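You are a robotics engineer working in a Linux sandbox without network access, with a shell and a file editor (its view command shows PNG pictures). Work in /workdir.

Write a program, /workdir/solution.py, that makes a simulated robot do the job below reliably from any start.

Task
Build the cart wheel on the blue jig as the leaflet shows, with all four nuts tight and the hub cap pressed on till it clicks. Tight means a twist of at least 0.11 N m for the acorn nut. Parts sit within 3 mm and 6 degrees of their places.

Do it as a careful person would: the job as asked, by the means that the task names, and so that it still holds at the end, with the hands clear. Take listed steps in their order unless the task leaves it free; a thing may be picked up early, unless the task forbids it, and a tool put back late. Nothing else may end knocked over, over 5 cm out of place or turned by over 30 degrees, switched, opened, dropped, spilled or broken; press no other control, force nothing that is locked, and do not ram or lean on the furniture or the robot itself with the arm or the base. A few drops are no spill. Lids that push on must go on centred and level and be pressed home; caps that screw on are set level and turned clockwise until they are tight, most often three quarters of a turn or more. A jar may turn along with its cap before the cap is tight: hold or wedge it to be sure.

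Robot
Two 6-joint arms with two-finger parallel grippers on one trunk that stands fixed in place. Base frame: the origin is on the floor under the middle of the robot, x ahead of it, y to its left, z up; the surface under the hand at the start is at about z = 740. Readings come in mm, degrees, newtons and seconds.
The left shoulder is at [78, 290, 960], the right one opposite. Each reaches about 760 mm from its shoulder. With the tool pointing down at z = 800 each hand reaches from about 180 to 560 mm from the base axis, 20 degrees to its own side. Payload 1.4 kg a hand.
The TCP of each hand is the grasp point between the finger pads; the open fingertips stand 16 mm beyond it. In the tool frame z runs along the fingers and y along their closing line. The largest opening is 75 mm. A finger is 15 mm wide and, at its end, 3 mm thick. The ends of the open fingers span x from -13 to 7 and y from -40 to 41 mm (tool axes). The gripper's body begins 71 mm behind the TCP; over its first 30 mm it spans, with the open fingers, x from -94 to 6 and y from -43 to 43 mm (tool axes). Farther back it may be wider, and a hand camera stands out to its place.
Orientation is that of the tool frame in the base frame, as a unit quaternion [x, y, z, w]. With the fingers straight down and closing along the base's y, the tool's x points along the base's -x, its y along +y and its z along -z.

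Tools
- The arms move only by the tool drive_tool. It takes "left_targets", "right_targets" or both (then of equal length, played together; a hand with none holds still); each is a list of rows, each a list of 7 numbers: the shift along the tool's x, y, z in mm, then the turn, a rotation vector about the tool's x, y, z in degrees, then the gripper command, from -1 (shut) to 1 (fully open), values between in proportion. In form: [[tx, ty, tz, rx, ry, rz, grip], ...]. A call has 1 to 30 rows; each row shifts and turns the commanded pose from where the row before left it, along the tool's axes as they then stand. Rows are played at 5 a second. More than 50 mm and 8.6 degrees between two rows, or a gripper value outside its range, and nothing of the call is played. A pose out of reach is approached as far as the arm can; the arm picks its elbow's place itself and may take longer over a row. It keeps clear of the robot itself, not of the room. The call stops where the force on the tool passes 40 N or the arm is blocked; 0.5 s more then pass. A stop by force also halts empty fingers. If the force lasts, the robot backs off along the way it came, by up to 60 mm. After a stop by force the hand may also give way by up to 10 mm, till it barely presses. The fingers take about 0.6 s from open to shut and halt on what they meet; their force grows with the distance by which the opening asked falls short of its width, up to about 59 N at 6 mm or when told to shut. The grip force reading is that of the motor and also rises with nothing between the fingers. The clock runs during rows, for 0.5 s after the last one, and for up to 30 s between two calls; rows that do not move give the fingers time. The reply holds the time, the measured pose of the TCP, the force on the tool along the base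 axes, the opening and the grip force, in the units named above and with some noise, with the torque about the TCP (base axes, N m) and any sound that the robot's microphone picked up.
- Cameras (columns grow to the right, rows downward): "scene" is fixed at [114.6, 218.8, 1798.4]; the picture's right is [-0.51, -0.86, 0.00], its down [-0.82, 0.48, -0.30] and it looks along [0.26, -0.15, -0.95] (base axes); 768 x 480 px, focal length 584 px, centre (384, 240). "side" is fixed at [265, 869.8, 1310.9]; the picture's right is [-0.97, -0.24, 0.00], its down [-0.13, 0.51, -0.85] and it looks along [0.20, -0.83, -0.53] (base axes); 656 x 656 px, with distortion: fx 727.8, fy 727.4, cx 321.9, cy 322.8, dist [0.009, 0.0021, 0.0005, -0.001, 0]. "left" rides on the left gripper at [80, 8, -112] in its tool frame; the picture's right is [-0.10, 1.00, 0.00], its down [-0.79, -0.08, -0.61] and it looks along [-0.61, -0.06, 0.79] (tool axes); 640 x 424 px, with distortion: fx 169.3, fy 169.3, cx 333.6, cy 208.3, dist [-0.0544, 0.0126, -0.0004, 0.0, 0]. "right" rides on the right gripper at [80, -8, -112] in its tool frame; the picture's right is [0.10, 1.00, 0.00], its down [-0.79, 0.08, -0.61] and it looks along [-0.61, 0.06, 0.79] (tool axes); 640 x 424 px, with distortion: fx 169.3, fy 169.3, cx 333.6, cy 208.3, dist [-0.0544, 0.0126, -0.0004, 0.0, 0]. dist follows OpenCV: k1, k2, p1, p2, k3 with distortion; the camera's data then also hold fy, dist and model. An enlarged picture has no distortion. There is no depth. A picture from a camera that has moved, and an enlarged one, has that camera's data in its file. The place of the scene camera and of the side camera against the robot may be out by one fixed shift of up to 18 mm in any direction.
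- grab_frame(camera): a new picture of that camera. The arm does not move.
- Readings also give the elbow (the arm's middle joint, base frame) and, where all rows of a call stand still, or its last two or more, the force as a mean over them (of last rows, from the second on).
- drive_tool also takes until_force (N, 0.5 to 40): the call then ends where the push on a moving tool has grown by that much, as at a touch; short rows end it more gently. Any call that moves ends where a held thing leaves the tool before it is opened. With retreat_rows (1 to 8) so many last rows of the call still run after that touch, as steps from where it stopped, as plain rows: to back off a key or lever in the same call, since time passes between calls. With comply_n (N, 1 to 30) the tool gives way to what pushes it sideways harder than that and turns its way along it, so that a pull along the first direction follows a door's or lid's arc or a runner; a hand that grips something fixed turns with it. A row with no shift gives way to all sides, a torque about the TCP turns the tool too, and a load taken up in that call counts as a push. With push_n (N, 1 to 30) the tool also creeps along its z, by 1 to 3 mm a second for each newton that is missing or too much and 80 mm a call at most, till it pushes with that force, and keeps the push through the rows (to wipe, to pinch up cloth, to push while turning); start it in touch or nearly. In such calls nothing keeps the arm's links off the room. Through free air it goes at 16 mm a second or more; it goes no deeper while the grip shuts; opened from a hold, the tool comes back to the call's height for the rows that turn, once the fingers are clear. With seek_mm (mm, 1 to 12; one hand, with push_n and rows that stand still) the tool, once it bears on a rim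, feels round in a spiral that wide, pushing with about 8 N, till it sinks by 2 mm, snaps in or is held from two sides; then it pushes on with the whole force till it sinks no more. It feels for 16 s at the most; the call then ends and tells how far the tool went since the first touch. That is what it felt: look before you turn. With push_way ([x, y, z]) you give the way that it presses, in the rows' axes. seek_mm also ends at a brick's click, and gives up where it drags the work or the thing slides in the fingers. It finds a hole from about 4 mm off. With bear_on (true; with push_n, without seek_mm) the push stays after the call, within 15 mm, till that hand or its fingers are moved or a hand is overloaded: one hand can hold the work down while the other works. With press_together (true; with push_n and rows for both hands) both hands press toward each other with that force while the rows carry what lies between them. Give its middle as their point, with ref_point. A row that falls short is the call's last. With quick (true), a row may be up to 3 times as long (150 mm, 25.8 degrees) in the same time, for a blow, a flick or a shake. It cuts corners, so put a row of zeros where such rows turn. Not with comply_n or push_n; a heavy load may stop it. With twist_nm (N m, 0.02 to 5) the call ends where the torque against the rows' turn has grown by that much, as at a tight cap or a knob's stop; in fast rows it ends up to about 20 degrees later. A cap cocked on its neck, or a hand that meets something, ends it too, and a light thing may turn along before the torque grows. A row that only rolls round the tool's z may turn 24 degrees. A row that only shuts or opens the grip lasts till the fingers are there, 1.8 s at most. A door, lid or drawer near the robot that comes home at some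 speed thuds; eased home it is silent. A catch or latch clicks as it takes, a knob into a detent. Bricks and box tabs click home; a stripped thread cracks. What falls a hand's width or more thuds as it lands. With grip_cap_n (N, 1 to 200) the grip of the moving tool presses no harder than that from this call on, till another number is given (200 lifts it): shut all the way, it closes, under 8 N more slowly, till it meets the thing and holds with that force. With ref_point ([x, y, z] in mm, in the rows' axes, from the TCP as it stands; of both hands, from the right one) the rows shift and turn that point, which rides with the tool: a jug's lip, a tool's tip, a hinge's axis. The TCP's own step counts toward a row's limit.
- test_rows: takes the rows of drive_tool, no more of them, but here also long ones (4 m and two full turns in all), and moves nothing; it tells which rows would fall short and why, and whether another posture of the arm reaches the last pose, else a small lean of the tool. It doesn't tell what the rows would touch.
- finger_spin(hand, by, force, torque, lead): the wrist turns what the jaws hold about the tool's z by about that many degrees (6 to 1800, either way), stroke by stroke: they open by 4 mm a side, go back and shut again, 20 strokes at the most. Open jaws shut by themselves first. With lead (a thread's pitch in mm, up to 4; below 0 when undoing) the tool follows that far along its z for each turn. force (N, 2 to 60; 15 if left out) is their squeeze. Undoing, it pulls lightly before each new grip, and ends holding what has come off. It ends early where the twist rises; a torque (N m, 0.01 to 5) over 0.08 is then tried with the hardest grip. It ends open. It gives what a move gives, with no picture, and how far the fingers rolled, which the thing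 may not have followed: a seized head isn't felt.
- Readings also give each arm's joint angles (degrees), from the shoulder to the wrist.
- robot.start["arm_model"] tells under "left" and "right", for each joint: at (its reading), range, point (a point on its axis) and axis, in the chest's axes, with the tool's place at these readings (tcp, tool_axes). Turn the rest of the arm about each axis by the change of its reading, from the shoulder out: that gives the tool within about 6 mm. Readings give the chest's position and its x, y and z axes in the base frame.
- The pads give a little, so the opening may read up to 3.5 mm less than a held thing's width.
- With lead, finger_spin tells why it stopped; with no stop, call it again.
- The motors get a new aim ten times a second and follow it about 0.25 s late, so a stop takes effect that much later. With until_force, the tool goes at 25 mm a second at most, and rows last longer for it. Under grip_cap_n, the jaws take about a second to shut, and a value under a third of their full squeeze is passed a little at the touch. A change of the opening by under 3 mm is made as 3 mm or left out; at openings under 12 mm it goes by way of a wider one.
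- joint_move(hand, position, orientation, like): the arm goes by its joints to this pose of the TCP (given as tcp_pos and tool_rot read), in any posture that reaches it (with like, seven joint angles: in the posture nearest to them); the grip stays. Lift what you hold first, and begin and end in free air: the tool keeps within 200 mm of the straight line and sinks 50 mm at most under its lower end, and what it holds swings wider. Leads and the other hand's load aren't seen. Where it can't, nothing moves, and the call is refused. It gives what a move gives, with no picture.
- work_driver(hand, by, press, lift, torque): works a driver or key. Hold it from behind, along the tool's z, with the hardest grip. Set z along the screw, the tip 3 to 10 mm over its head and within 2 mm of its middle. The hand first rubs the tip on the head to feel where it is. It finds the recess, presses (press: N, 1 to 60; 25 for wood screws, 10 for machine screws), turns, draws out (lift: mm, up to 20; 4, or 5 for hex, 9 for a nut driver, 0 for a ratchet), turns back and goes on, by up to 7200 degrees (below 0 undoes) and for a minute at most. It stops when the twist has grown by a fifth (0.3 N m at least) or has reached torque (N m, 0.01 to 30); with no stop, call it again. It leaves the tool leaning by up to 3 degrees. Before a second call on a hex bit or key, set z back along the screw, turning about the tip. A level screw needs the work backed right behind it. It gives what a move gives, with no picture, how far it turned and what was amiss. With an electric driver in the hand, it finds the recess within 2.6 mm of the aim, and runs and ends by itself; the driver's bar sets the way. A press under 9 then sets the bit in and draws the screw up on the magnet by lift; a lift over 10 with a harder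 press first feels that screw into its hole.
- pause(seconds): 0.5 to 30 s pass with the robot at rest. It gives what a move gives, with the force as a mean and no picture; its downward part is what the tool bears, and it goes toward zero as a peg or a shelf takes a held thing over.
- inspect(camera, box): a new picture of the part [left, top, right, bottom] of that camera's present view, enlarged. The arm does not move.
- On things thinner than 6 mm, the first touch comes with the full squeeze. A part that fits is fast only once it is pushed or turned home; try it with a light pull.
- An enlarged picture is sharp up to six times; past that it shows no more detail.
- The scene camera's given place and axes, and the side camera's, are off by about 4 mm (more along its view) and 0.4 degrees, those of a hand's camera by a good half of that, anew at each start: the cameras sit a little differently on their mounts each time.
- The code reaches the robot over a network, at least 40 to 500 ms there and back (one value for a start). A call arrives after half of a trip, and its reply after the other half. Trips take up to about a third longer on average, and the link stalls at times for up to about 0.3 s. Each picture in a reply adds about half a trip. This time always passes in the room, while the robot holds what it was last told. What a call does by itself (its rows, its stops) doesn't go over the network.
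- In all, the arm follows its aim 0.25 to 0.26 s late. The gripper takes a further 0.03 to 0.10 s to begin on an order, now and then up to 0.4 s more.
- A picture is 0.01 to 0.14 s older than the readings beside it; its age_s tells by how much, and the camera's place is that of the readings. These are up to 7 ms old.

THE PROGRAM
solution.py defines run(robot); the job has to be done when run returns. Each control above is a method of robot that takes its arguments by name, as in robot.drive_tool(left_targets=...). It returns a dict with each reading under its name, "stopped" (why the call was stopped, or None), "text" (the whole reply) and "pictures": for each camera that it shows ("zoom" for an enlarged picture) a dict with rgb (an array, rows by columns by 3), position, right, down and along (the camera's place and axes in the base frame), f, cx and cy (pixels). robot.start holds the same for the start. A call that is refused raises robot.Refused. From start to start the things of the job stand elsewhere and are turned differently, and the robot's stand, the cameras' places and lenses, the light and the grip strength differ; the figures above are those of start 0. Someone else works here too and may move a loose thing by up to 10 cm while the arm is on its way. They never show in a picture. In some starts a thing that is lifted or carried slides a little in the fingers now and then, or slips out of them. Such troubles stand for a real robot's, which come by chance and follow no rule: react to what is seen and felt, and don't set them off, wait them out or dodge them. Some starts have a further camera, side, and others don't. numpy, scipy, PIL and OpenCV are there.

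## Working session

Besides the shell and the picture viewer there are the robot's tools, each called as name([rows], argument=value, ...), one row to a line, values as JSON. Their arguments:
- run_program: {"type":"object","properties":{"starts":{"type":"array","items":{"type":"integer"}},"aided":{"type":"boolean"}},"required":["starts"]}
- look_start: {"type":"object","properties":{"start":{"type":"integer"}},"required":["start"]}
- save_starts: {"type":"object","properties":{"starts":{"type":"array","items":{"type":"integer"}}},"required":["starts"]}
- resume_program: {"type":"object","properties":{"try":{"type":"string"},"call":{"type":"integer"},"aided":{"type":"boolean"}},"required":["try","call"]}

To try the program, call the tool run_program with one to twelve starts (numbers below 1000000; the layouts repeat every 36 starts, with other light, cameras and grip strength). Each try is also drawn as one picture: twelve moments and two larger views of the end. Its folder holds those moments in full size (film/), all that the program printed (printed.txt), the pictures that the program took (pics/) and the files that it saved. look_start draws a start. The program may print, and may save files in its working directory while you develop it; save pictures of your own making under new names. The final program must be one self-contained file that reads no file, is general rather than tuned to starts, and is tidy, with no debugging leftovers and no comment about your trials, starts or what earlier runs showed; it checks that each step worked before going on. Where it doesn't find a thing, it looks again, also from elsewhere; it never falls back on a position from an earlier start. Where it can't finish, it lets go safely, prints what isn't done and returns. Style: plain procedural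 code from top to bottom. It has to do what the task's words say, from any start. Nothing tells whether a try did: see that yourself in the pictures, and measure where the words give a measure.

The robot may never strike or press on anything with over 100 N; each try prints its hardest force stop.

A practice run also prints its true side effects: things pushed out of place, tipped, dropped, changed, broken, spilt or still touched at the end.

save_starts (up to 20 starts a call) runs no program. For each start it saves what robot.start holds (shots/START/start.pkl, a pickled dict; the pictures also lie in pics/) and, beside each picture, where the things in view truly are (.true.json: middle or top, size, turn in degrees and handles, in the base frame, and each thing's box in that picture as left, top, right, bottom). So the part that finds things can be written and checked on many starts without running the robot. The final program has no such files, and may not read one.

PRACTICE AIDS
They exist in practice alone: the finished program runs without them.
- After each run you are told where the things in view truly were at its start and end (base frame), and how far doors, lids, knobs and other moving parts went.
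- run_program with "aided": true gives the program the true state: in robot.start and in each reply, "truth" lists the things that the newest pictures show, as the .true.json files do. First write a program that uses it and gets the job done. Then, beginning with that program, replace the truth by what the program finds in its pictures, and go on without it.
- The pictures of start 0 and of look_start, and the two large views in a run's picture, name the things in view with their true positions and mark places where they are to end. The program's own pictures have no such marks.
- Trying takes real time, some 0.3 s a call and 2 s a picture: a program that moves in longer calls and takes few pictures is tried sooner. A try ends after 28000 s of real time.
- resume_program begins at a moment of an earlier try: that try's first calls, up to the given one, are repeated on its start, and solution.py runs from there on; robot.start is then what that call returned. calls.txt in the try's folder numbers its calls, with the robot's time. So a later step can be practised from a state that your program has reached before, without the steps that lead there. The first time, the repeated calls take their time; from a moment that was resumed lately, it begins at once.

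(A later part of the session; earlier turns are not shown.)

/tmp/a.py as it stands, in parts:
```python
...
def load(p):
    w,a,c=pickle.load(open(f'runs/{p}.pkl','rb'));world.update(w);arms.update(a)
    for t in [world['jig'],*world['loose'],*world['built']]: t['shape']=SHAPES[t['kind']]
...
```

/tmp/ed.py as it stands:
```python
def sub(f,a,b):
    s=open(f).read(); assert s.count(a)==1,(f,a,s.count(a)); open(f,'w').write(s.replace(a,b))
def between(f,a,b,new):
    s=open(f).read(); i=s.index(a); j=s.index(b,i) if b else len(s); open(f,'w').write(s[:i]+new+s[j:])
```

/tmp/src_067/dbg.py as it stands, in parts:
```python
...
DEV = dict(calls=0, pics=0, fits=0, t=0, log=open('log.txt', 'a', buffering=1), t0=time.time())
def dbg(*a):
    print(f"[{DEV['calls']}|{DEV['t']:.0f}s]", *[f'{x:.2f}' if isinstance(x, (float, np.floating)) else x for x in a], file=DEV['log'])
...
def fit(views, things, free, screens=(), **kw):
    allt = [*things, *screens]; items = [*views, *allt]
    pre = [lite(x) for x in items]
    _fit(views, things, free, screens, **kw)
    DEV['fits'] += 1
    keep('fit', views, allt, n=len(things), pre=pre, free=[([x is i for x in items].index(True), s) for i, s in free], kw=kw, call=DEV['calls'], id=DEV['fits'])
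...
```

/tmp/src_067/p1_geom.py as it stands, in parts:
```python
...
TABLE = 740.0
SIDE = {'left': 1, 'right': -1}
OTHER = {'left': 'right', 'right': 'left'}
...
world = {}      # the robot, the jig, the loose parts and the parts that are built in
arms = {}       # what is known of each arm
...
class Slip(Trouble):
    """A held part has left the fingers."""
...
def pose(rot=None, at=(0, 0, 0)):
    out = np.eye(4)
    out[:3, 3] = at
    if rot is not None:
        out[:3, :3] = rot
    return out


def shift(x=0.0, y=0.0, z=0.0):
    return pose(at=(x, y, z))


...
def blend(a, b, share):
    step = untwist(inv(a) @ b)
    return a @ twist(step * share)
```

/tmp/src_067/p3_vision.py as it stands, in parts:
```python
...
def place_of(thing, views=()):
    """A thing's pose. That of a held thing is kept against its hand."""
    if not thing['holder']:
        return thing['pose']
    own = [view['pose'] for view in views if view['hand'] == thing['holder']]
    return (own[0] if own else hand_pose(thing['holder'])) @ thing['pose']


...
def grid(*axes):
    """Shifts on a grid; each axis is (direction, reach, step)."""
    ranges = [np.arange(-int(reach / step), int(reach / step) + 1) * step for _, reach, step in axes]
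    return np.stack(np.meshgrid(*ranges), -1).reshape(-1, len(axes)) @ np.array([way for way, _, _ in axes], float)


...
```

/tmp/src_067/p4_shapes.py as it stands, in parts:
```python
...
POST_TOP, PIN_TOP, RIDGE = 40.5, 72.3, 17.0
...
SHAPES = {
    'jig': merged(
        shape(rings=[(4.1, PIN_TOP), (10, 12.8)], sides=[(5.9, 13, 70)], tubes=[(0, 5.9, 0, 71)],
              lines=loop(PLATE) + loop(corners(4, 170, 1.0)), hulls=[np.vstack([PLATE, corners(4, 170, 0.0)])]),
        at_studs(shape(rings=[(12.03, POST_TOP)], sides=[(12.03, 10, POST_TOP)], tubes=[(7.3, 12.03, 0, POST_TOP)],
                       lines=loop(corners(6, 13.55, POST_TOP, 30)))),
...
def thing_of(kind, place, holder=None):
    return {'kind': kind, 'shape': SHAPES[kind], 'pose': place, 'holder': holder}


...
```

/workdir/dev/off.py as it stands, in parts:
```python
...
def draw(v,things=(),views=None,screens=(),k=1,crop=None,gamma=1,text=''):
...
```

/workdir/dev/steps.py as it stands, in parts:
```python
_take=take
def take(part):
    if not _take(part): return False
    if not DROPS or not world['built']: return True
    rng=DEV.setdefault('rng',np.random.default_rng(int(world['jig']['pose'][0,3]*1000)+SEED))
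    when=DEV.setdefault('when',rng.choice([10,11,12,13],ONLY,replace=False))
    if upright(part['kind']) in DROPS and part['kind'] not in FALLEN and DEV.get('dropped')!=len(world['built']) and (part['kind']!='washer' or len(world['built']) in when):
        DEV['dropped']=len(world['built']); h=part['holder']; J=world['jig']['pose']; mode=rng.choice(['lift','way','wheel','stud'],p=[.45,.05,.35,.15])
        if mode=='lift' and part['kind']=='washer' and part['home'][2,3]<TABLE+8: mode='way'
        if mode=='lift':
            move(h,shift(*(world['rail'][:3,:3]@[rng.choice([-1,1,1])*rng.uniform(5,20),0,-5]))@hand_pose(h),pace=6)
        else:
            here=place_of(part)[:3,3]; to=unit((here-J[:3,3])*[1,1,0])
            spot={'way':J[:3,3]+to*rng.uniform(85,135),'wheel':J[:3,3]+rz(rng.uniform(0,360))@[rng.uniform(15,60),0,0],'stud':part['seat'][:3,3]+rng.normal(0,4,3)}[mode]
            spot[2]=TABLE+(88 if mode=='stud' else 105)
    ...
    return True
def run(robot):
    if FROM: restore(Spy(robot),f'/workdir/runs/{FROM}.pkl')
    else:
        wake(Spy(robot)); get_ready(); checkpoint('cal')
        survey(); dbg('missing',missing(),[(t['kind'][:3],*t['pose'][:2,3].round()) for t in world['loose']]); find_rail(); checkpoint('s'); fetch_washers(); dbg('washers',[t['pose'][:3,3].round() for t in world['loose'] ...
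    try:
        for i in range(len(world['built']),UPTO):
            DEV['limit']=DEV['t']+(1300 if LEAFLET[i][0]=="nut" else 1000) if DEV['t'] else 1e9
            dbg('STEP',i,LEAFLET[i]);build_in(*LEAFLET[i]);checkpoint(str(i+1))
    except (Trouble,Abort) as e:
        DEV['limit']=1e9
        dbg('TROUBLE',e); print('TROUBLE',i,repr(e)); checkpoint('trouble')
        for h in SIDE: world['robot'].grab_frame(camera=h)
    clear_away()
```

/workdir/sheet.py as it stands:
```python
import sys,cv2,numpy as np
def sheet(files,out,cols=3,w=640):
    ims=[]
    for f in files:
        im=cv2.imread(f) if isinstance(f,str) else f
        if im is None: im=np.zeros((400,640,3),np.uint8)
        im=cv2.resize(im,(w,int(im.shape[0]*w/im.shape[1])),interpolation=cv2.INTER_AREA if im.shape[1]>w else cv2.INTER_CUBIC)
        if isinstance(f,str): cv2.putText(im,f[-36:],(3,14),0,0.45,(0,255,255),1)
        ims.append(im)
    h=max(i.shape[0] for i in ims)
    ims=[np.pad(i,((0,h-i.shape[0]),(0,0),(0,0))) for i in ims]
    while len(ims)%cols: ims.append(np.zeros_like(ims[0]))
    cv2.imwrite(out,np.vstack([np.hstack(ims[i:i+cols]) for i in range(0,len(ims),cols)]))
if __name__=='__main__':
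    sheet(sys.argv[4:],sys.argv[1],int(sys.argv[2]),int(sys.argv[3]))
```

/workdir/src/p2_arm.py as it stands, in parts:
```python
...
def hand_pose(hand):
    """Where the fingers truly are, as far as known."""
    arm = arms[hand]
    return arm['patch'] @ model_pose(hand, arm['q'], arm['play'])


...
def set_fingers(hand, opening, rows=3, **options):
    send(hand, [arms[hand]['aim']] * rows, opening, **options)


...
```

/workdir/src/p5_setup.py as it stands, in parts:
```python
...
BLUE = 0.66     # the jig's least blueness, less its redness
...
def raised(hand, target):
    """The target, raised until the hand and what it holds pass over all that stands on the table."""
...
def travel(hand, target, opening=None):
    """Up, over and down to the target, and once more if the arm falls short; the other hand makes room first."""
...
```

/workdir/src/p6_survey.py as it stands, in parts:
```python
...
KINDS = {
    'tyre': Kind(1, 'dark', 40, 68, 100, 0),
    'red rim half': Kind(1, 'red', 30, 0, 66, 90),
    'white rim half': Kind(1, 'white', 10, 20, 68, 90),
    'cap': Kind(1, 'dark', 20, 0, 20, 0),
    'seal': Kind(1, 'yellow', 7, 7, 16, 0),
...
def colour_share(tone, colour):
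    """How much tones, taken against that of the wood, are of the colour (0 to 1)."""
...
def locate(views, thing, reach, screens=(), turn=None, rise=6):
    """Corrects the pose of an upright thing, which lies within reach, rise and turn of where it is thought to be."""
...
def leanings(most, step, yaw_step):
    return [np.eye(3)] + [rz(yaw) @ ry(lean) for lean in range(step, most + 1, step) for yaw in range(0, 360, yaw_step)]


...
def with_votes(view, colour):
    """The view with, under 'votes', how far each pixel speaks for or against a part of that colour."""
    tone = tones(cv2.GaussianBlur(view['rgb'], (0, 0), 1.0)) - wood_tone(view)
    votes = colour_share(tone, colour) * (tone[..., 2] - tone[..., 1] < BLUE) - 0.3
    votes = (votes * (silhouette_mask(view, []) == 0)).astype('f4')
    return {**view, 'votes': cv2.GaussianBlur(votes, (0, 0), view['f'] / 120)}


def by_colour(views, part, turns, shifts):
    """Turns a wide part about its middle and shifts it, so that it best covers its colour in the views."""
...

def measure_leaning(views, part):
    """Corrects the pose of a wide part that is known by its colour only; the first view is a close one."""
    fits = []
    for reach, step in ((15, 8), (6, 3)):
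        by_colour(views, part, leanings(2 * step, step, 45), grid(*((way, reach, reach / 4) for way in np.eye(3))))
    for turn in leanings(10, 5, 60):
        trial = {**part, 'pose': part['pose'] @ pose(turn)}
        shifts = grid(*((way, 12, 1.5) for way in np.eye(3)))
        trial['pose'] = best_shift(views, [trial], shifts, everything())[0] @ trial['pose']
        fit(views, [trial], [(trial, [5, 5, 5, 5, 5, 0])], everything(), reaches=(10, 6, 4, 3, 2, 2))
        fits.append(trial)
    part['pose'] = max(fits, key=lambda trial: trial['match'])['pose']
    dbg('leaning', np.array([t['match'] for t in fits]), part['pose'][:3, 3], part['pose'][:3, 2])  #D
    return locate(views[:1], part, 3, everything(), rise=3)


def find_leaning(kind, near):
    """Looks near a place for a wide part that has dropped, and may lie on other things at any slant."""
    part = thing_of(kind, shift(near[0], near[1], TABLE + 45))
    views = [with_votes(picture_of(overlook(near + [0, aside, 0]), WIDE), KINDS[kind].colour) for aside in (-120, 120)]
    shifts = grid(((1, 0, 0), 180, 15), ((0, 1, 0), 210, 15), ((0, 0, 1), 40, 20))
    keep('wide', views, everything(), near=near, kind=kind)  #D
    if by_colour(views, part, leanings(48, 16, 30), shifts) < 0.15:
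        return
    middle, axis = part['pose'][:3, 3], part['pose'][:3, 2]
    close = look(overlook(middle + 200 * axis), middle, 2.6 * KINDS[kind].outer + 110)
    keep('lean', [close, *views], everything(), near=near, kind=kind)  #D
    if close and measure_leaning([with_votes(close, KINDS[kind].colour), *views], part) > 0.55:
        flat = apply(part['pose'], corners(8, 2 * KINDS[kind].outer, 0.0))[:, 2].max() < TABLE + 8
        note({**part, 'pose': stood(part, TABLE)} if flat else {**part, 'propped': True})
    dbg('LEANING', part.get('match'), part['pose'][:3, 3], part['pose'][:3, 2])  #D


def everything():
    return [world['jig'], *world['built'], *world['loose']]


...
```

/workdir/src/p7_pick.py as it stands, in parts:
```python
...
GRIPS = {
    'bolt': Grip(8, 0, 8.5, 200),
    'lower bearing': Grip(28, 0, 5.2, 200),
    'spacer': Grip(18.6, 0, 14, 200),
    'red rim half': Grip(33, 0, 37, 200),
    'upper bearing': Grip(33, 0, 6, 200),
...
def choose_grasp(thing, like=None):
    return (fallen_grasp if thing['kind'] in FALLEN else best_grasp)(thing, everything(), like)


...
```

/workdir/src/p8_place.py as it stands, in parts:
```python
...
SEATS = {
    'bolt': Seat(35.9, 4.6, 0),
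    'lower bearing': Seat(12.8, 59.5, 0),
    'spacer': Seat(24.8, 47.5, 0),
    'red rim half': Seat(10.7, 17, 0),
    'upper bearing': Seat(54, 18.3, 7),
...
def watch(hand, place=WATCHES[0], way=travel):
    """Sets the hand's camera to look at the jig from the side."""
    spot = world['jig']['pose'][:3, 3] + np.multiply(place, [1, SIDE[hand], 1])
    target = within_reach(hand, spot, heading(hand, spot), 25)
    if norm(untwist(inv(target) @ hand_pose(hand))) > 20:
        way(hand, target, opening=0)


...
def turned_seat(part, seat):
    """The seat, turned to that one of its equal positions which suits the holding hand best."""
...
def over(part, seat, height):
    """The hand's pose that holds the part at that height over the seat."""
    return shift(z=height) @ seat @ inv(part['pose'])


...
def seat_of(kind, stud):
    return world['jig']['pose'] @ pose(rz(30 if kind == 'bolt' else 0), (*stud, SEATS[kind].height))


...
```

```bash
cd /workdir; cat > /tmp/t.py <<'E'
import sys; sys.path.insert(0,'/workdir/dev')
exec(open('/workdir/dev/off.py').read())
w,a,_=pickle.load(open('runs/067_start147/state_trouble.pkl','rb')); world.update(w); arms.update(a)
for t in [world['jig'], *world['loose'], *world['built']]: t['shape']=SHAPES[t['kind']]
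for h in SIDE: arms[h]['patch']=np.eye(4)
views=[]
for n,h in ((561,'left'),(562,'right')):
    d=json.load(open(f'runs/067_start147/pics/{n}_{h}.json')); im=cv2.imread(f'runs/067_start147/pics/{n}_{h}.png')[...,::-1]
    K=np.array([[d['f'],0,d['cx']-.5],[0,d['f'],d['cy']-.5],[0,0,1]]);K2=np.array([[300,0,400],[0,300,330],[0,0,1.]])
    m=cv2.initUndistortRectifyMap(K,np.array(d['dist'],float),None,K2,(800,520),cv2.CV_32FC1)
    views.append(dict(hand=h,pose=hand_pose(h),mount=arms[h]['mount'],width=arms[h]['width'],slopes={},rgb=cv2.remap(im,*m,cv2.INTER_CUBIC),f=300,centre=np.array([400,330.]),call=n))
kind='white rim half';part=thing_of(kind,shift(513,54,TABLE+45))
views=[with_votes(v,'white') for v in views];t=time.time()
by_colour(views,part,leanings(48,16,30),grid(((1,0,0),180,15),((0,1,0),210,15),((0,0,1),40,20)));print(time.time()-t)
p0=dict(part)
print(measure_leaning(views[::-1],part),time.time()-t, part['pose'])
ims=[draw(v,[part],screens=everything()) for v in views]+[cv2.cvtColor(np.clip(v['votes']*255+77,0,255).astype('u1'),cv2.COLOR_GRAY2BGR) for v in views]
cv2.imwrite('v/a.png',np.vstack([np.hstack(ims[:2]),np.hstack(ims[2:])]))
part['seat']=seat_of(kind,(0,0));world['loose'].append(part);choose_grasp(part)
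E
python /tmp/t.py
```

```text
colour 0.31 [541.68 -48.71 765.76] [ 0.26 -0.46  0.85]
1.5769762992858887
colour 0.36 [533.64 -44.03 774.15] [ 0.37 -0.64  0.67]
colour 0.37 [532.14 -44.03 777.15] [ 0.37 -0.64  0.67]
leaning [0.25 0.24 0.25 0.2  0.28 0.25 0.18 0.18 0.23 0.21 0.3  0.25 0.21] [535.63 -45.69 766.41] [ 0.25 -0.52  0.82]
0.3746344745159149 4.581856966018677 [[  0.26  -0.93   0.25 535.96]
 [  0.85   0.1   -0.52 -46.87]
 [  0.46   0.35   0.82 767.39]
 [  0.     0.     0.     1.  ]]
grasp white rim half (np.float64(-4.102351031524103), 'right', np.int64(90), 0, 1)
```

View /workdir/v/a.png

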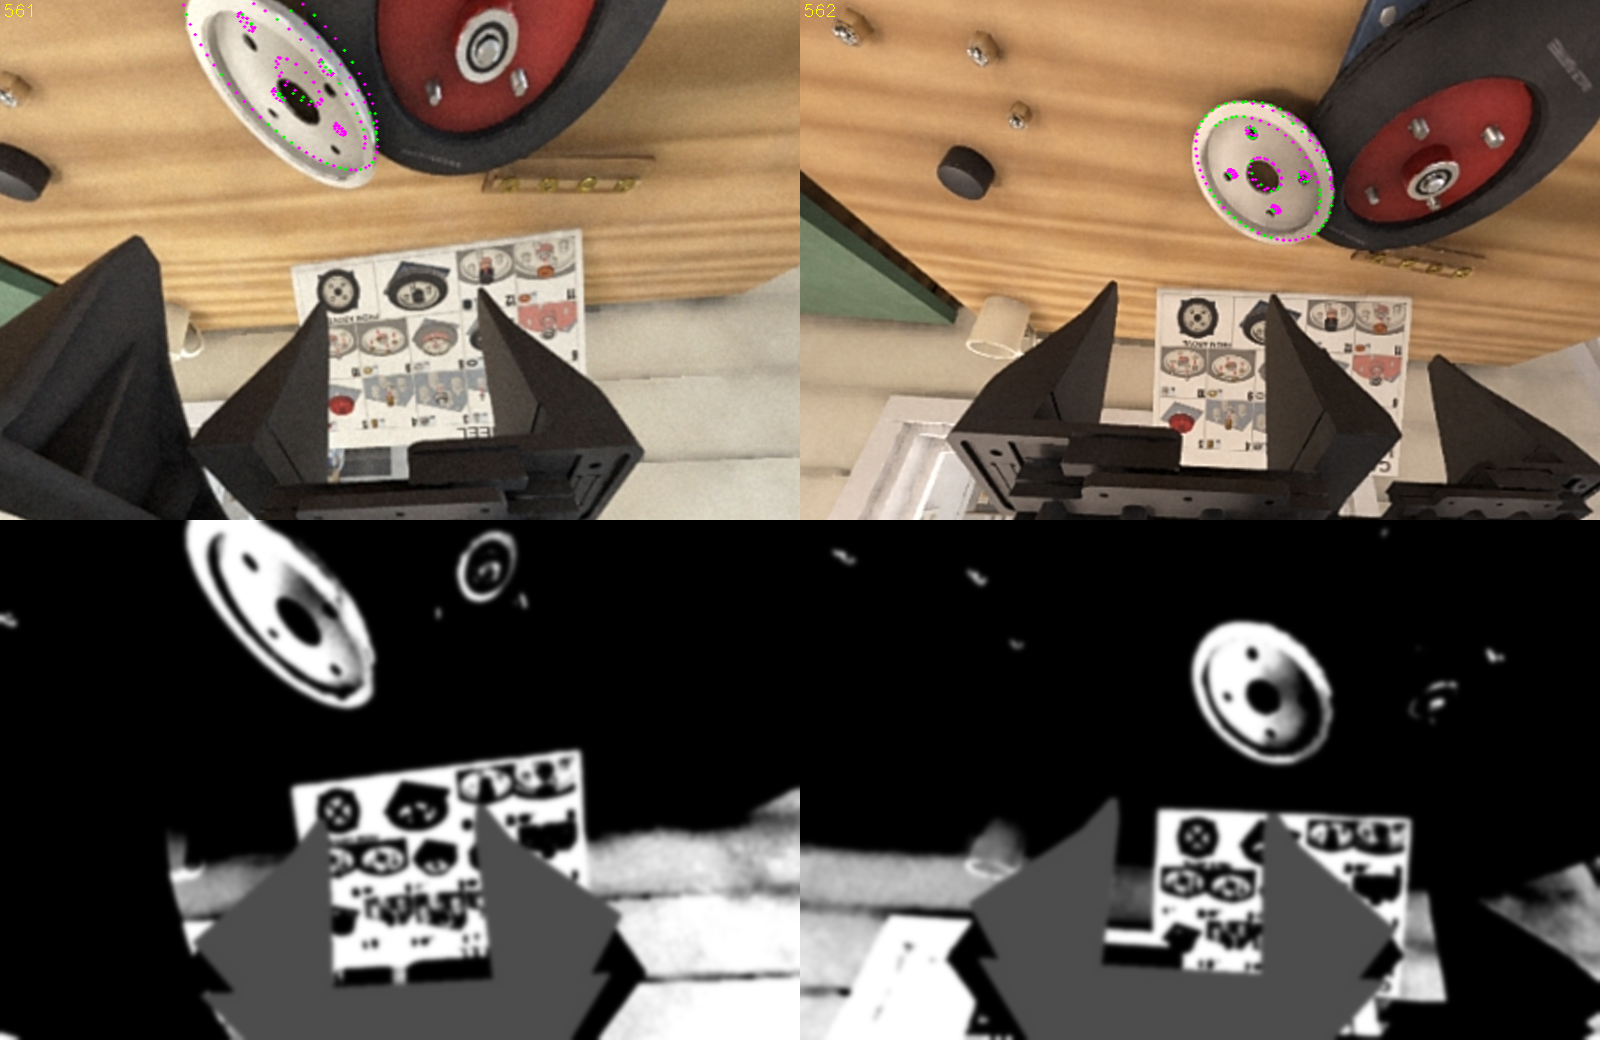

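```bash
cd /workdir; cat > /tmp/e2.py <<'E'
exec(open('/tmp/ed.py').read())
f='src/p6_survey.py'
between(f,"def measure_leaning(","def find_leaning(",'''def measure_leaning(view, part):
    """Corrects the pose of a wide part that is known by its colour only."""
    trials = [{**part, 'pose': part['pose'] @ pose(turn)} for turn in leanings(18, 6, 30)]
    for trial in trials:
        locate([view], trial, 25, everything(), 0, 25)
        fit([view], [trial], [(trial, [5, 5, 5, 5, 5, 0])], everything(), reaches=(10, 6, 4, 3, 2, 2))
    dbg('leaning', np.sort([t['match'] for t in trials])[::-1][:8])  #D
    trials = sorted(trials, key=lambda trial: -trial['match'])[:5]
    for trial in trials:
        locate([view], trial, 3, everything(), rise=3)
        fit([view], [trial], [(trial, [3, 3, 3, 3, 3, 3 if KINDS[part['kind']].symmetry else 0])], everything())
    part.update(max(trials, key=lambda trial: trial['match']))
    return part['match']


''')
sub(f,"measure_leaning([with_votes(close, KINDS[kind].colour), *views], part)","measure_leaning(close, part)")
sub(f,"""    votes = colour_share(tone, colour) * (tone[..., 2] - tone[..., 1] < BLUE) - 0.3
""","""    shade = [0.4 * (colour == 'white'), 0, 0]
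    votes = colour_share(tone + shade, colour) * (tone[..., 2] - tone[..., 1] < BLUE) - 0.3
""")
E
python /tmp/e2.py; sed -i 's/measure_leaning(views\[::-1\],part)/measure_leaning(views[0],p0),p0["pose"],measure_leaning(views[1],part)/; s/draw(v,\[part\],screens=everything()) for v in views/draw(v,[p],screens=everything()) for v,p in zip(views,(p0,part))/' /tmp/t.py; python /tmp/t.py
```

```text
colour 0.54 [541.68 -48.71 765.76] [ 0.26 -0.46  0.85]
1.283670425415039
leaning [0.51 0.5  0.4  0.4  0.39 0.38 0.37 0.35]
leaning [0.58 0.55 0.54 0.54 0.53 0.52 0.43 0.38]
0.7231015563011169 [[ -0.94  -0.31   0.16 544.13]
 [  0.2   -0.85  -0.49 -49.4 ]
 [  0.29  -0.43   0.86 776.16]
 [  0.     0.     0.     1.  ]] 0.8520408272743225 15.160142183303833 [[ -0.93  -0.32   0.16 537.89]
 [  0.2   -0.85  -0.49 -49.09]
 [  0.29  -0.42   0.86 769.94]
 [  0.     0.     0.     1.  ]]
grasp white rim half (np.float64(-3.7961713661521963), 'right', np.int64(75), 0, 1)
```

```bash
cd /workdir; cp dev/steps.py /tmp/steps_old.py; python - <<'E'
s=open('dev/steps.py').read()
i=s.index('def run(robot)')
hook='''_take=take
def take(part):
    if not _take(part): return False
    k=part['kind']
    if not DROPS or KINDS[k].outer<50 or DEV.get(k): return True
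    rng=DEV.setdefault('rng',np.random.default_rng(int(world['jig']['pose'][0,3]*1000)+SEED)); DEV[k]=True
    if rng.uniform()>{'red rim half':.3,'tyre':.5,'white rim half':1}[k]: return True
    h=part['holder']; watch(OTHER[h]); part['seat']=turned_seat(part,part['seat']); arms[h]['patch']=np.eye(4)
    a=raised(h,hand_pose(h)); b=raised(h,over(part,part['seat'],max(SEATS[k].entry+18,PIN_TOP+12-SEATS[k].height)))
    d=rng.uniform(10,135)
    stop=min((blend(a,b,s) for s in np.linspace(0,1,60)),key=lambda p:abs(norm((p@part['pose'])[:2,3]-part['seat'][:2,3])-d))
    travel(h,stop); dbg('DROP',k,d,place_of(part)[:3,3])
    set_fingers(h,GRIPS[k].width+20); raise Slip('dropped on purpose')
'''
open('dev/steps.py','w').write(hook+s[i:].replace('else 1000)','else 420)'))
E
DROPS=wide ./st 10
```

```text
(no output)
```

run_program(starts=[144,145,146,147,148,149,150,151,152,153,154,132])

```text
start 144: the program ran to its end; ended at 1240 s after 714 calls; force stops 0; side effects: none; picture: runs/068_start144/film.png
truly, at the start (base frame, mm): 
truly, at the end (base frame, mm): red rim half middle [510.0, 24.0, 778.0], turned -90.0 degrees; white rim half middle [550.0, -11.0, 811.0], turned -16.0 degrees; ribbed cart tire middle [510.0, 24.0, 776.0], turned -74.0 degrees; flanged bearing middle [510.0, 25.0, 760.0], turned -160.0 degrees; flanged bearing middle [510.0, 25.0, 801.0], turned -68.0 degrees; brass spacer middle [510.0, 25.0, 780.0], turned -136.0 degrees; orange dust seal middle [336.0, -370.0, 744.0], turned -118.0 degrees; rim bolt middle [538.0, -4.0, 788.0], turned -90.0 degrees; yellow zinc washer middle [628.0, 284.0, 758.0], turned -92.0 degrees; rim bolt middle [481.0, -3.0, 788.0], turned -90.0 degrees; yellow zinc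 washer middle [627.0, 242.0, 758.0], turned -92.0 degrees; rim bolt middle [481.0, 53.0, 788.0], turned -30.0 degrees; yellow zinc washer middle [625.0, 200.0, 758.0], turned -92.0 degrees; rim bolt middle [538.0, 53.0, 788.0], turned -90.0 degrees; yellow zinc washer middle [623.0, 158.0, 758.0], turned -92.0 degrees; acorn nut middle [353.0, -301.0, 751.0], turned 13.0 degrees
dropped on purpose
dropped on purpose
TROUBLE 9 Abort()

start 145: the program ran to its end; ended at 786 s after 557 calls; force stops 0; side effects: none; picture: runs/068_start145/film.png
truly, at the start (base frame, mm): red rim half middle [421.0, -203.0, 766.0], turned -92.0 degrees; white rim half middle [633.0, -236.0, 748.0], turned -94.0 degrees; ribbed cart tire middle [442.0, 274.0, 761.0], turned -95.0 degrees; flanged bearing middle [349.0, 461.0, 746.0], turned -104.0 degrees; flanged bearing middle [537.0, 448.0, 746.0], turned -11.0 degrees; brass spacer middle [615.0, 463.0, 754.0], turned -91.0 degrees; orange dust seal middle [404.0, -345.0, 744.0], turned -88.0 degrees; rim bolt middle [397.0, 26.0, 751.0], turned -107.0 degrees; yellow zinc washer middle [624.0, 265.0, 758.0], turned -83.0 degrees; rim bolt middle [351.0, 27.0, 751.0], turned -72.0 degrees; yellow zinc washer middle [628.0, 223.0, 758.0], turned -83.0 degrees; rim bolt middle [381.0, 97.0, 751.0], turned -79.0 degrees; yellow zinc washer middle [633.0, 181.0, 758.0], turned -83.0 degrees; rim bolt middle [486.0, -96.0, 751.0], turned -93.0 degrees; yellow zinc washer middle [638.0, 140.0, 758.0], turned -83.0 degrees; acorn nut middle [457.0, -306.0, 751.0], turned -21.0 degrees
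truly, at the end (base frame, mm): red rim half middle [510.0, 25.0, 778.0], turned -90.0 degrees; white rim half middle [509.0, 24.0, 793.0], turned -91.0 degrees; ribbed cart tire middle [509.0, 25.0, 776.0], turned 164.0 degrees; flanged bearing middle [510.0, 25.0, 760.0], turned -176.0 degrees; flanged bearing middle [510.0, 25.0, 801.0], turned -59.0 degrees; brass spacer middle [510.0, 25.0, 780.0], turned -141.0 degrees; orange dust seal middle [404.0, -345.0, 744.0], turned -88.0 degrees; rim bolt middle [481.0, -4.0, 788.0], turned -90.0 degrees; yellow zinc washer middle [624.0, 265.0, 758.0], turned -83.0 degrees; rim bolt middle [538.0, -4.0, 788.0], turned -90.0 degrees; yellow zinc washer middle [628.0, 223.0, 758.0], turned -83.0 degrees; rim bolt middle [538.0, 53.0, 788.0], turned -90.0 degrees; yellow zinc washer middle [633.0, 181.0, 758.0], turned -83.0 degrees; rim bolt middle [481.0, 53.0, 788.0], turned -90.0 degrees; yellow zinc washer middle [638.0, 140.0, 758.0], turned -83.0 degrees; acorn nut middle [457.0, -306.0, 751.0], turned -21.0 degrees
dropped on purpose
dropped on purpose

start 146: the program ran to its end; ended at 824 s after 564 calls; force stops 0; side effects: none; picture: runs/068_start146/film.png
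truly, at the start (base frame, mm): 
truly, at the end (base frame, mm): red rim half middle [509.0, 25.0, 778.0], turned -90.0 degrees; white rim half middle [510.0, 26.0, 793.0], turned -90.0 degrees; ribbed cart tire middle [509.0, 26.0, 776.0], turned -67.0 degrees; flanged bearing middle [510.0, 25.0, 760.0], turned 172.0 degrees; flanged bearing middle [510.0, 25.0, 801.0], turned -48.0 degrees; brass spacer middle [510.0, 25.0, 780.0], turned -137.0 degrees; orange dust seal middle [364.0, -395.0, 744.0], turned -108.0 degrees; rim bolt middle [538.0, -3.0, 788.0], turned -90.0 degrees; yellow zinc washer middle [606.0, 181.0, 758.0], turned -72.0 degrees; rim bolt middle [482.0, -3.0, 788.0], turned -91.0 degrees; yellow zinc washer middle [619.0, 141.0, 758.0], turned -72.0 degrees; rim bolt middle [481.0, 53.0, 788.0], turned -90.0 degrees; yellow zinc washer middle [632.0, 101.0, 758.0], turned -72.0 degrees; rim bolt middle [538.0, 54.0, 788.0], turned -90.0 degrees; yellow zinc washer middle [511.0, 429.0, 741.0], turned -7.0 degrees; acorn nut middle [434.0, -344.0, 751.0], turned -5.0 degrees
dropped on purpose

start 147: the program ran to its end; ended at 1155 s after 673 calls; force stops 0; side effects: none; picture: runs/068_start147/film.png
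truly, at the start (base frame, mm): red rim half middle [383.0, -173.0, 766.0], turned -85.0 degrees; white rim half middle [598.0, -157.0, 748.0], turned -76.0 degrees; ribbed cart tire middle [417.0, 300.0, 761.0], turned -87.0 degrees; flanged bearing middle [337.0, 469.0, 746.0], turned -110.0 degrees; flanged bearing middle [482.0, 442.0, 746.0], turned 9.0 degrees; brass spacer middle [591.0, 460.0, 754.0], turned -108.0 degrees; orange dust seal middle [371.0, -324.0, 744.0], turned -114.0 degrees; rim bolt middle [322.0, 89.0, 751.0], turned -116.0 degrees; yellow zinc washer middle [668.0, 258.0, 758.0], turned -96.0 degrees; rim bolt middle [417.0, 106.0, 751.0], turned -110.0 degrees; yellow zinc washer middle [663.0, 216.0, 758.0], turned -96.0 degrees; rim bolt middle [401.0, 33.0, 751.0], turned -60.0 degrees; yellow zinc washer middle [658.0, 174.0, 758.0], turned -96.0 degrees; rim bolt middle [350.0, -7.0, 751.0], turned -71.0 degrees; yellow zinc washer middle [654.0, 133.0, 758.0], turned -96.0 degrees; acorn nut middle [530.0, -269.0, 751.0], turned 32.0 degrees
truly, at the end (base frame, mm): red rim half middle [510.0, 75.0, 778.0], turned -90.0 degrees; white rim half middle [510.0, 75.0, 793.0], turned 1.0 degrees; ribbed cart tire middle [509.0, 75.0, 776.0], turned -108.0 degrees; flanged bearing middle [510.0, 75.0, 760.0], turned 171.0 degrees; flanged bearing middle [510.0, 75.0, 801.0], turned -37.0 degrees; brass spacer middle [510.0, 75.0, 780.0], turned -153.0 degrees; orange dust seal middle [371.0, -324.0, 744.0], turned -114.0 degrees; rim bolt middle [538.0, 46.0, 788.0], turned -150.0 degrees; yellow zinc washer middle [668.0, 258.0, 758.0], turned -96.0 degrees; rim bolt middle [482.0, 103.0, 788.0], turned -150.0 degrees; yellow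 zinc washer middle [663.0, 216.0, 758.0], turned -96.0 degrees; rim bolt middle [481.0, 46.0, 788.0], turned -90.0 degrees; yellow zinc washer middle [658.0, 174.0, 758.0], turned -96.0 degrees; rim bolt middle [538.0, 103.0, 788.0], turned -30.0 degrees; yellow zinc washer middle [654.0, 133.0, 758.0], turned -96.0 degrees; acorn nut middle [530.0, -269.0, 751.0], turned 32.0 degrees
dropped on purpose
dropped on purpose
the white rim half hangs askew in the fingers

start 148: the program ran to its end; ended at 949 s after 654 calls; force stops 0; side effects: none; picture: runs/068_start148/film.png
truly, at the start (base frame, mm): red rim half middle [383.0, -230.0, 766.0], turned -94.0 degrees; white rim half middle [573.0, -222.0, 748.0], turned -99.0 degrees; ribbed cart tire middle [418.0, 259.0, 761.0], turned -92.0 degrees; flanged bearing middle [351.0, 417.0, 746.0], turned -76.0 degrees; flanged bearing middle [567.0, 429.0, 746.0], turned -24.0 degrees; brass spacer middle [489.0, 406.0, 754.0], turned -116.0 degrees; orange dust seal middle [414.0, -413.0, 744.0], turned -79.0 degrees; rim bolt middle [461.0, 122.0, 751.0], turned -112.0 degrees; yellow zinc washer middle [592.0, 236.0, 758.0], turned -73.0 degrees; rim bolt middle [317.0, 71.0, 751.0], turned -93.0 degrees; yellow zinc washer middle [605.0, 195.0, 758.0], turned -73.0 degrees; rim bolt middle [395.0, -74.0, 751.0], turned -93.0 degrees; yellow zinc washer middle [617.0, 155.0, 758.0], turned -73.0 degrees; rim bolt middle [384.0, -127.0, 751.0], turned -63.0 degrees; yellow zinc washer middle [630.0, 115.0, 758.0], turned -73.0 degrees; acorn nut middle [446.0, -344.0, 751.0], turned -15.0 degrees
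truly, at the end (base frame, mm): red rim half middle [510.0, 24.0, 778.0], turned -90.0 degrees; white rim half middle [510.0, 24.0, 793.0], turned -90.0 degrees; ribbed cart tire middle [509.0, 25.0, 776.0], turned -80.0 degrees; flanged bearing middle [510.0, 25.0, 760.0], turned -146.0 degrees; flanged bearing middle [510.0, 25.0, 801.0], turned -73.0 degrees; brass spacer middle [510.0, 25.0, 780.0], turned -173.0 degrees; orange dust seal middle [414.0, -413.0, 744.0], turned -79.0 degrees; rim bolt middle [482.0, 53.0, 788.0], turned -90.0 degrees; yellow zinc washer middle [592.0, 236.0, 758.0], turned -73.0 degrees; rim bolt middle [538.0, -4.0, 788.0], turned -90.0 degrees; yellow zinc washer middle [605.0, 195.0, 758.0], turned -73.0 degrees; rim bolt middle [381.0, -20.0, 745.0], turned -106.0 degrees; yellow zinc washer middle [617.0, 155.0, 758.0], turned -73.0 degrees; rim bolt middle [538.0, 53.0, 788.0], turned -30.0 degrees; yellow zinc washer middle [630.0, 115.0, 758.0], turned -73.0 degrees; acorn nut middle [446.0, -344.0, 751.0], turned -15.0 degrees
dropped on purpose
dropped on purpose
dropped on purpose

start 149: the program ran to its end; ended at 883 s after 618 calls; force stops 0; side effects: none; picture: runs/068_start149/film.png
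truly, at the start (base frame, mm): red rim half middle [414.0, -186.0, 766.0], turned -81.0 degrees; white rim half middle [599.0, -214.0, 748.0], turned -105.0 degrees; ribbed cart tire middle [434.0, 271.0, 761.0], turned -82.0 degrees; flanged bearing middle [392.0, 484.0, 746.0], turned -81.0 degrees; flanged bearing middle [513.0, 457.0, 746.0], turned -36.0 degrees; brass spacer middle [629.0, 364.0, 754.0], turned -100.0 degrees; orange dust seal middle [342.0, -356.0, 744.0], turned -112.0 degrees; rim bolt middle [404.0, 11.0, 751.0], turned -96.0 degrees; yellow zinc washer middle [639.0, 239.0, 758.0], turned -85.0 degrees; rim bolt middle [344.0, 42.0, 751.0], turned -65.0 degrees; yellow zinc washer middle [643.0, 197.0, 758.0], turned -85.0 degrees; rim bolt middle [343.0, -22.0, 751.0], turned -117.0 degrees; yellow zinc washer middle [646.0, 155.0, 758.0], turned -85.0 degrees; rim bolt middle [387.0, -24.0, 751.0], turned -96.0 degrees; yellow zinc washer middle [649.0, 113.0, 758.0], turned -85.0 degrees; acorn nut middle [477.0, -297.0, 751.0], turned -4.0 degrees
truly, at the end (base frame, mm): red rim half middle [509.0, 25.0, 778.0], turned -90.0 degrees; white rim half middle [509.0, 25.0, 793.0], turned -90.0 degrees; ribbed cart tire middle [509.0, 25.0, 776.0], turned -88.0 degrees; flanged bearing middle [510.0, 25.0, 760.0], turned -154.0 degrees; flanged bearing middle [510.0, 25.0, 801.0], turned -85.0 degrees; brass spacer middle [510.0, 25.0, 780.0], turned -137.0 degrees; orange dust seal middle [342.0, -356.0, 744.0], turned -112.0 degrees; rim bolt middle [481.0, 53.0, 788.0], turned -90.0 degrees; yellow zinc washer middle [639.0, 239.0, 758.0], turned -85.0 degrees; rim bolt middle [538.0, 53.0, 788.0], turned -30.0 degrees; yellow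 zinc washer middle [643.0, 197.0, 758.0], turned -85.0 degrees; rim bolt middle [538.0, -4.0, 788.0], turned -90.0 degrees; yellow zinc washer middle [646.0, 155.0, 758.0], turned -85.0 degrees; rim bolt middle [481.0, -4.0, 788.0], turned -90.0 degrees; yellow zinc washer middle [649.0, 113.0, 758.0], turned -85.0 degrees; acorn nut middle [477.0, -297.0, 751.0], turned -4.0 degrees
dropped on purpose

start 150: the program ran to its end; ended at 895 s after 590 calls; force stops 0; side effects: none; picture: runs/068_start150/film.png
truly, at the start (base frame, mm): red rim half middle [407.0, -187.0, 766.0], turned -73.0 degrees; white rim half middle [648.0, -208.0, 748.0], turned -112.0 degrees; ribbed cart tire middle [431.0, 273.0, 761.0], turned -99.0 degrees; flanged bearing middle [377.0, 431.0, 746.0], turned -90.0 degrees; flanged bearing middle [438.0, 477.0, 746.0], turned 15.0 degrees; brass spacer middle [494.0, 466.0, 754.0], turned -65.0 degrees; orange dust seal middle [364.0, -321.0, 744.0], turned -61.0 degrees; rim bolt middle [393.0, 111.0, 751.0], turned -90.0 degrees; yellow zinc washer middle [638.0, 225.0, 758.0], turned -90.0 degrees; rim bolt middle [327.0, 34.0, 751.0], turned -66.0 degrees; yellow zinc washer middle [638.0, 183.0, 758.0], turned -90.0 degrees; rim bolt middle [391.0, -75.0, 751.0], turned -78.0 degrees; yellow zinc washer middle [638.0, 141.0, 758.0], turned -90.0 degrees; rim bolt middle [415.0, 69.0, 751.0], turned -83.0 degrees; yellow zinc washer middle [638.0, 99.0, 758.0], turned -90.0 degrees; acorn nut middle [428.0, -350.0, 751.0], turned 8.0 degrees
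truly, at the end (base frame, mm): red rim half middle [510.0, 25.0, 778.0], turned -90.0 degrees; white rim half middle [510.0, 25.0, 793.0], turned -90.0 degrees; ribbed cart tire middle [509.0, 25.0, 776.0], turned -87.0 degrees; flanged bearing middle [510.0, 25.0, 760.0], turned -154.0 degrees; flanged bearing middle [510.0, 25.0, 801.0], turned -43.0 degrees; brass spacer middle [510.0, 25.0, 780.0], turned -114.0 degrees; orange dust seal middle [364.0, -321.0, 744.0], turned -61.0 degrees; rim bolt middle [481.0, -3.0, 788.0], turned -90.0 degrees; yellow zinc washer middle [638.0, 225.0, 758.0], turned -90.0 degrees; rim bolt middle [538.0, -4.0, 788.0], turned -90.0 degrees; yellow zinc washer middle [638.0, 183.0, 758.0], turned -90.0 degrees; rim bolt middle [538.0, 53.0, 788.0], turned -90.0 degrees; yellow zinc washer middle [638.0, 141.0, 758.0], turned -90.0 degrees; rim bolt middle [481.0, 53.0, 788.0], turned -90.0 degrees; yellow zinc washer middle [638.0, 99.0, 758.0], turned -90.0 degrees; acorn nut middle [428.0, -350.0, 751.0], turned 8.0 degrees
dropped on purpose

start 151: the program ran to its end; ended at 914 s after 608 calls; force stops 0; side effects: none; picture: runs/068_start151/film.png
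truly, at the start (base frame, mm): red rim half middle [413.0, -191.0, 766.0], turned -97.0 degrees; white rim half middle [588.0, -178.0, 748.0], turned -98.0 degrees; ribbed cart tire middle [426.0, 261.0, 761.0], turned -80.0 degrees; flanged bearing middle [322.0, 460.0, 746.0], turned -90.0 degrees; flanged bearing middle [415.0, 448.0, 746.0], turned -26.0 degrees; brass spacer middle [633.0, 437.0, 754.0], turned -96.0 degrees; orange dust seal middle [369.0, -380.0, 744.0], turned -61.0 degrees; rim bolt middle [339.0, 105.0, 751.0], turned -103.0 degrees; yellow zinc washer middle [636.0, 335.0, 758.0], turned -86.0 degrees; rim bolt middle [421.0, 115.0, 751.0], turned -105.0 degrees; yellow zinc washer middle [639.0, 293.0, 758.0], turned -86.0 degrees; rim bolt middle [334.0, 71.0, 751.0], turned -127.0 degrees; yellow zinc washer middle [642.0, 251.0, 758.0], turned -86.0 degrees; rim bolt middle [337.0, -86.0, 751.0], turned -118.0 degrees; yellow zinc washer middle [645.0, 209.0, 758.0], turned -86.0 degrees; acorn nut middle [323.0, -333.0, 751.0], turned -20.0 degrees
truly, at the end (base frame, mm): red rim half middle [510.0, 25.0, 778.0], turned -90.0 degrees; white rim half middle [511.0, 25.0, 793.0], turned -89.0 degrees; ribbed cart tire middle [510.0, 25.0, 776.0], turned -81.0 degrees; flanged bearing middle [510.0, 25.0, 760.0], turned -174.0 degrees; flanged bearing middle [510.0, 25.0, 801.0], turned -81.0 degrees; brass spacer middle [510.0, 25.0, 780.0], turned -138.0 degrees; orange dust seal middle [369.0, -380.0, 744.0], turned -61.0 degrees; rim bolt middle [481.0, -3.0, 788.0], turned -90.0 degrees; yellow zinc washer middle [636.0, 335.0, 758.0], turned -86.0 degrees; rim bolt middle [481.0, 53.0, 788.0], turned -90.0 degrees; yellow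 zinc washer middle [639.0, 293.0, 758.0], turned -86.0 degrees; rim bolt middle [538.0, -4.0, 788.0], turned -150.0 degrees; yellow zinc washer middle [642.0, 251.0, 758.0], turned -86.0 degrees; rim bolt middle [538.0, 53.0, 788.0], turned -150.0 degrees; yellow zinc washer middle [645.0, 209.0, 758.0], turned -86.0 degrees; acorn nut middle [323.0, -333.0, 751.0], turned -20.0 degrees
dropped on purpose

start 152: the program ran to its end; ended at 961 s after 664 calls; force stops 1, the hardest at 40 N; side effects: none; picture: runs/068_start152/film.png
truly, at the start (base frame, mm): 
truly, at the end (base frame, mm): red rim half middle [510.0, 25.0, 778.0], turned -90.0 degrees; white rim half middle [510.0, 26.0, 793.0], turned 1.0 degrees; ribbed cart tire middle [509.0, 26.0, 776.0], turned -64.0 degrees; flanged bearing middle [510.0, 25.0, 760.0], turned -141.0 degrees; flanged bearing middle [510.0, 25.0, 801.0], turned -41.0 degrees; brass spacer middle [510.0, 25.0, 780.0], turned -123.0 degrees; orange dust seal middle [355.0, -344.0, 744.0], turned -58.0 degrees; rim bolt middle [482.0, 53.0, 788.0], turned -30.0 degrees; yellow zinc washer middle [654.0, 331.0, 758.0], turned -98.0 degrees; rim bolt middle [538.0, -3.0, 788.0], turned -150.0 degrees; yellow zinc washer middle [648.0, 290.0, 758.0], turned -98.0 degrees; rim bolt middle [482.0, -3.0, 788.0], turned -33.0 degrees; yellow zinc washer middle [642.0, 248.0, 758.0], turned -98.0 degrees; rim bolt middle [538.0, 54.0, 788.0], turned -90.0 degrees; yellow zinc washer middle [636.0, 206.0, 758.0], turned -98.0 degrees; acorn nut middle [411.0, -379.0, 751.0], turned 7.0 degrees
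the tyre hangs askew in the fingers
dropped on purpose
dropped on purpose

start 153: the program ran to its end; ended at 1007 s after 677 calls; force stops 0; side effects: none; picture: runs/068_start153/film.png
truly, at the start (base frame, mm): red rim half middle [397.0, -161.0, 766.0], turned -93.0 degrees; white rim half middle [603.0, -168.0, 748.0], turned -90.0 degrees; ribbed cart tire middle [417.0, 271.0, 761.0], turned -92.0 degrees; flanged bearing middle [403.0, 486.0, 746.0], turned -84.0 degrees; flanged bearing middle [453.0, 429.0, 746.0], turned -29.0 degrees; brass spacer middle [586.0, 345.0, 754.0], turned -58.0 degrees; orange dust seal middle [431.0, -405.0, 744.0], turned -121.0 degrees; rim bolt middle [382.0, 98.0, 751.0], turned -106.0 degrees; yellow zinc washer middle [590.0, 194.0, 758.0], turned -71.0 degrees; rim bolt middle [358.0, 137.0, 751.0], turned -79.0 degrees; yellow zinc washer middle [603.0, 155.0, 758.0], turned -72.0 degrees; rim bolt middle [358.0, -15.0, 751.0], turned -106.0 degrees; yellow zinc washer middle [616.0, 115.0, 758.0], turned -72.0 degrees; rim bolt middle [340.0, 42.0, 751.0], turned -69.0 degrees; yellow zinc washer middle [630.0, 75.0, 758.0], turned -72.0 degrees; acorn nut middle [362.0, -292.0, 751.0], turned -7.0 degrees
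truly, at the end (base frame, mm): red rim half middle [510.0, 25.0, 778.0], turned -89.0 degrees; white rim half middle [511.0, 25.0, 793.0], turned -90.0 degrees; ribbed cart tire middle [510.0, 25.0, 776.0], turned -91.0 degrees; flanged bearing middle [510.0, 25.0, 760.0], turned -159.0 degrees; flanged bearing middle [510.0, 25.0, 801.0], turned -77.0 degrees; brass spacer middle [510.0, 25.0, 780.0], turned -98.0 degrees; orange dust seal middle [431.0, -405.0, 744.0], turned -121.0 degrees; rim bolt middle [481.0, 53.0, 788.0], turned -90.0 degrees; yellow zinc washer middle [591.0, 193.0, 758.0], turned -73.0 degrees; rim bolt middle [538.0, 53.0, 788.0], turned -90.0 degrees; yellow zinc washer middle [604.0, 153.0, 758.0], turned -73.0 degrees; rim bolt middle [481.0, -3.0, 788.0], turned -90.0 degrees; yellow zinc washer middle [617.0, 113.0, 758.0], turned -74.0 degrees; rim bolt middle [538.0, -3.0, 788.0], turned -90.0 degrees; yellow zinc washer middle [527.0, 490.0, 741.0], turned 0.0 degrees; acorn nut middle [362.0, -292.0, 751.0], turned -7.0 degrees
dropped on purpose

start 154: the program ran to its end; ended at 971 s after 675 calls; force stops 0; side effects: none; picture: runs/068_start154/film.png
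truly, at the start (base frame, mm): red rim half middle [402.0, -172.0, 766.0], turned -86.0 degrees; white rim half middle [600.0, -162.0, 748.0], turned -55.0 degrees; ribbed cart tire middle [448.0, 277.0, 761.0], turned -95.0 degrees; flanged bearing middle [378.0, 459.0, 746.0], turned -62.0 degrees; flanged bearing middle [444.0, 441.0, 746.0], turned -6.0 degrees; brass spacer middle [542.0, 475.0, 754.0], turned -63.0 degrees; orange dust seal middle [355.0, -376.0, 744.0], turned -70.0 degrees; rim bolt middle [394.0, 76.0, 751.0], turned -72.0 degrees; yellow zinc washer middle [641.0, 250.0, 758.0], turned -74.0 degrees; rim bolt middle [472.0, 132.0, 751.0], turned -86.0 degrees; yellow zinc washer middle [653.0, 210.0, 758.0], turned -74.0 degrees; rim bolt middle [358.0, 17.0, 751.0], turned -91.0 degrees; yellow zinc washer middle [665.0, 169.0, 758.0], turned -74.0 degrees; rim bolt middle [402.0, 19.0, 751.0], turned -94.0 degrees; yellow zinc washer middle [676.0, 129.0, 758.0], turned -74.0 degrees; acorn nut middle [434.0, -337.0, 751.0], turned -34.0 degrees
truly, at the end (base frame, mm): red rim half middle [510.0, 25.0, 778.0], turned -90.0 degrees; white rim half middle [510.0, 25.0, 793.0], turned 0.0 degrees; ribbed cart tire middle [510.0, 25.0, 776.0], turned -150.0 degrees; flanged bearing middle [510.0, 25.0, 760.0], turned -135.0 degrees; flanged bearing middle [510.0, 25.0, 801.0], turned -50.0 degrees; brass spacer middle [510.0, 25.0, 780.0], turned -111.0 degrees; orange dust seal middle [355.0, -376.0, 744.0], turned -70.0 degrees; rim bolt middle [538.0, 53.0, 788.0], turned -90.0 degrees; yellow zinc washer middle [641.0, 250.0, 758.0], turned -74.0 degrees; rim bolt middle [481.0, 53.0, 788.0], turned -30.0 degrees; yellow zinc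 washer middle [653.0, 210.0, 758.0], turned -74.0 degrees; rim bolt middle [538.0, -3.0, 788.0], turned -90.0 degrees; yellow zinc washer middle [665.0, 169.0, 758.0], turned -74.0 degrees; rim bolt middle [482.0, -4.0, 788.0], turned -91.0 degrees; yellow zinc washer middle [676.0, 129.0, 758.0], turned -74.0 degrees; acorn nut middle [434.0, -337.0, 751.0], turned -34.0 degrees
dropped on purpose
dropped on purpose

start 132: the program ran to its end; ended at 804 s after 614 calls; force stops 0; side effects: none; picture: runs/068_start132/film.png
truly, at the start (base frame, mm): red rim half middle [426.0, -166.0, 766.0], turned -88.0 degrees; white rim half middle [597.0, -190.0, 748.0], turned -97.0 degrees; ribbed cart tire middle [468.0, 265.0, 761.0], turned -85.0 degrees; flanged bearing middle [333.0, 433.0, 746.0], turned -78.0 degrees; flanged bearing middle [532.0, 415.0, 746.0], turned -8.0 degrees; brass spacer middle [607.0, 456.0, 754.0], turned -86.0 degrees; orange dust seal middle [373.0, -341.0, 744.0], turned -102.0 degrees; rim bolt middle [363.0, 124.0, 751.0], turned -109.0 degrees; yellow zinc washer middle [641.0, 235.0, 758.0], turned -100.0 degrees; rim bolt middle [336.0, 34.0, 751.0], turned -99.0 degrees; yellow zinc washer middle [634.0, 193.0, 758.0], turned -100.0 degrees; rim bolt middle [390.0, 1.0, 751.0], turned -103.0 degrees; yellow zinc washer middle [627.0, 152.0, 758.0], turned -100.0 degrees; rim bolt middle [318.0, -68.0, 751.0], turned -106.0 degrees; yellow zinc washer middle [620.0, 110.0, 758.0], turned -100.0 degrees; acorn nut middle [419.0, -342.0, 751.0], turned 1.0 degrees
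truly, at the end (base frame, mm): red rim half middle [510.0, 25.0, 778.0], turned -90.0 degrees; white rim half middle [509.0, 25.0, 793.0], turned -90.0 degrees; ribbed cart tire middle [509.0, 25.0, 776.0], turned -80.0 degrees; flanged bearing middle [510.0, 25.0, 760.0], turned -156.0 degrees; flanged bearing middle [510.0, 25.0, 801.0], turned -57.0 degrees; brass spacer middle [510.0, 25.0, 780.0], turned -136.0 degrees; orange dust seal middle [373.0, -341.0, 744.0], turned -102.0 degrees; rim bolt middle [481.0, -4.0, 788.0], turned -90.0 degrees; yellow zinc washer middle [641.0, 235.0, 758.0], turned -100.0 degrees; rim bolt middle [538.0, 53.0, 788.0], turned -90.0 degrees; yellow zinc washer middle [634.0, 193.0, 758.0], turned -100.0 degrees; rim bolt middle [481.0, 53.0, 788.0], turned -90.0 degrees; yellow zinc washer middle [627.0, 152.0, 758.0], turned -100.0 degrees; rim bolt middle [538.0, -4.0, 788.0], turned -90.0 degrees; yellow zinc washer middle [620.0, 110.0, 758.0], turned -100.0 degrees; acorn nut middle [419.0, -342.0, 751.0], turned 1.0 degrees
the tyre has slipped out of the fingers
dropped on purpose
```

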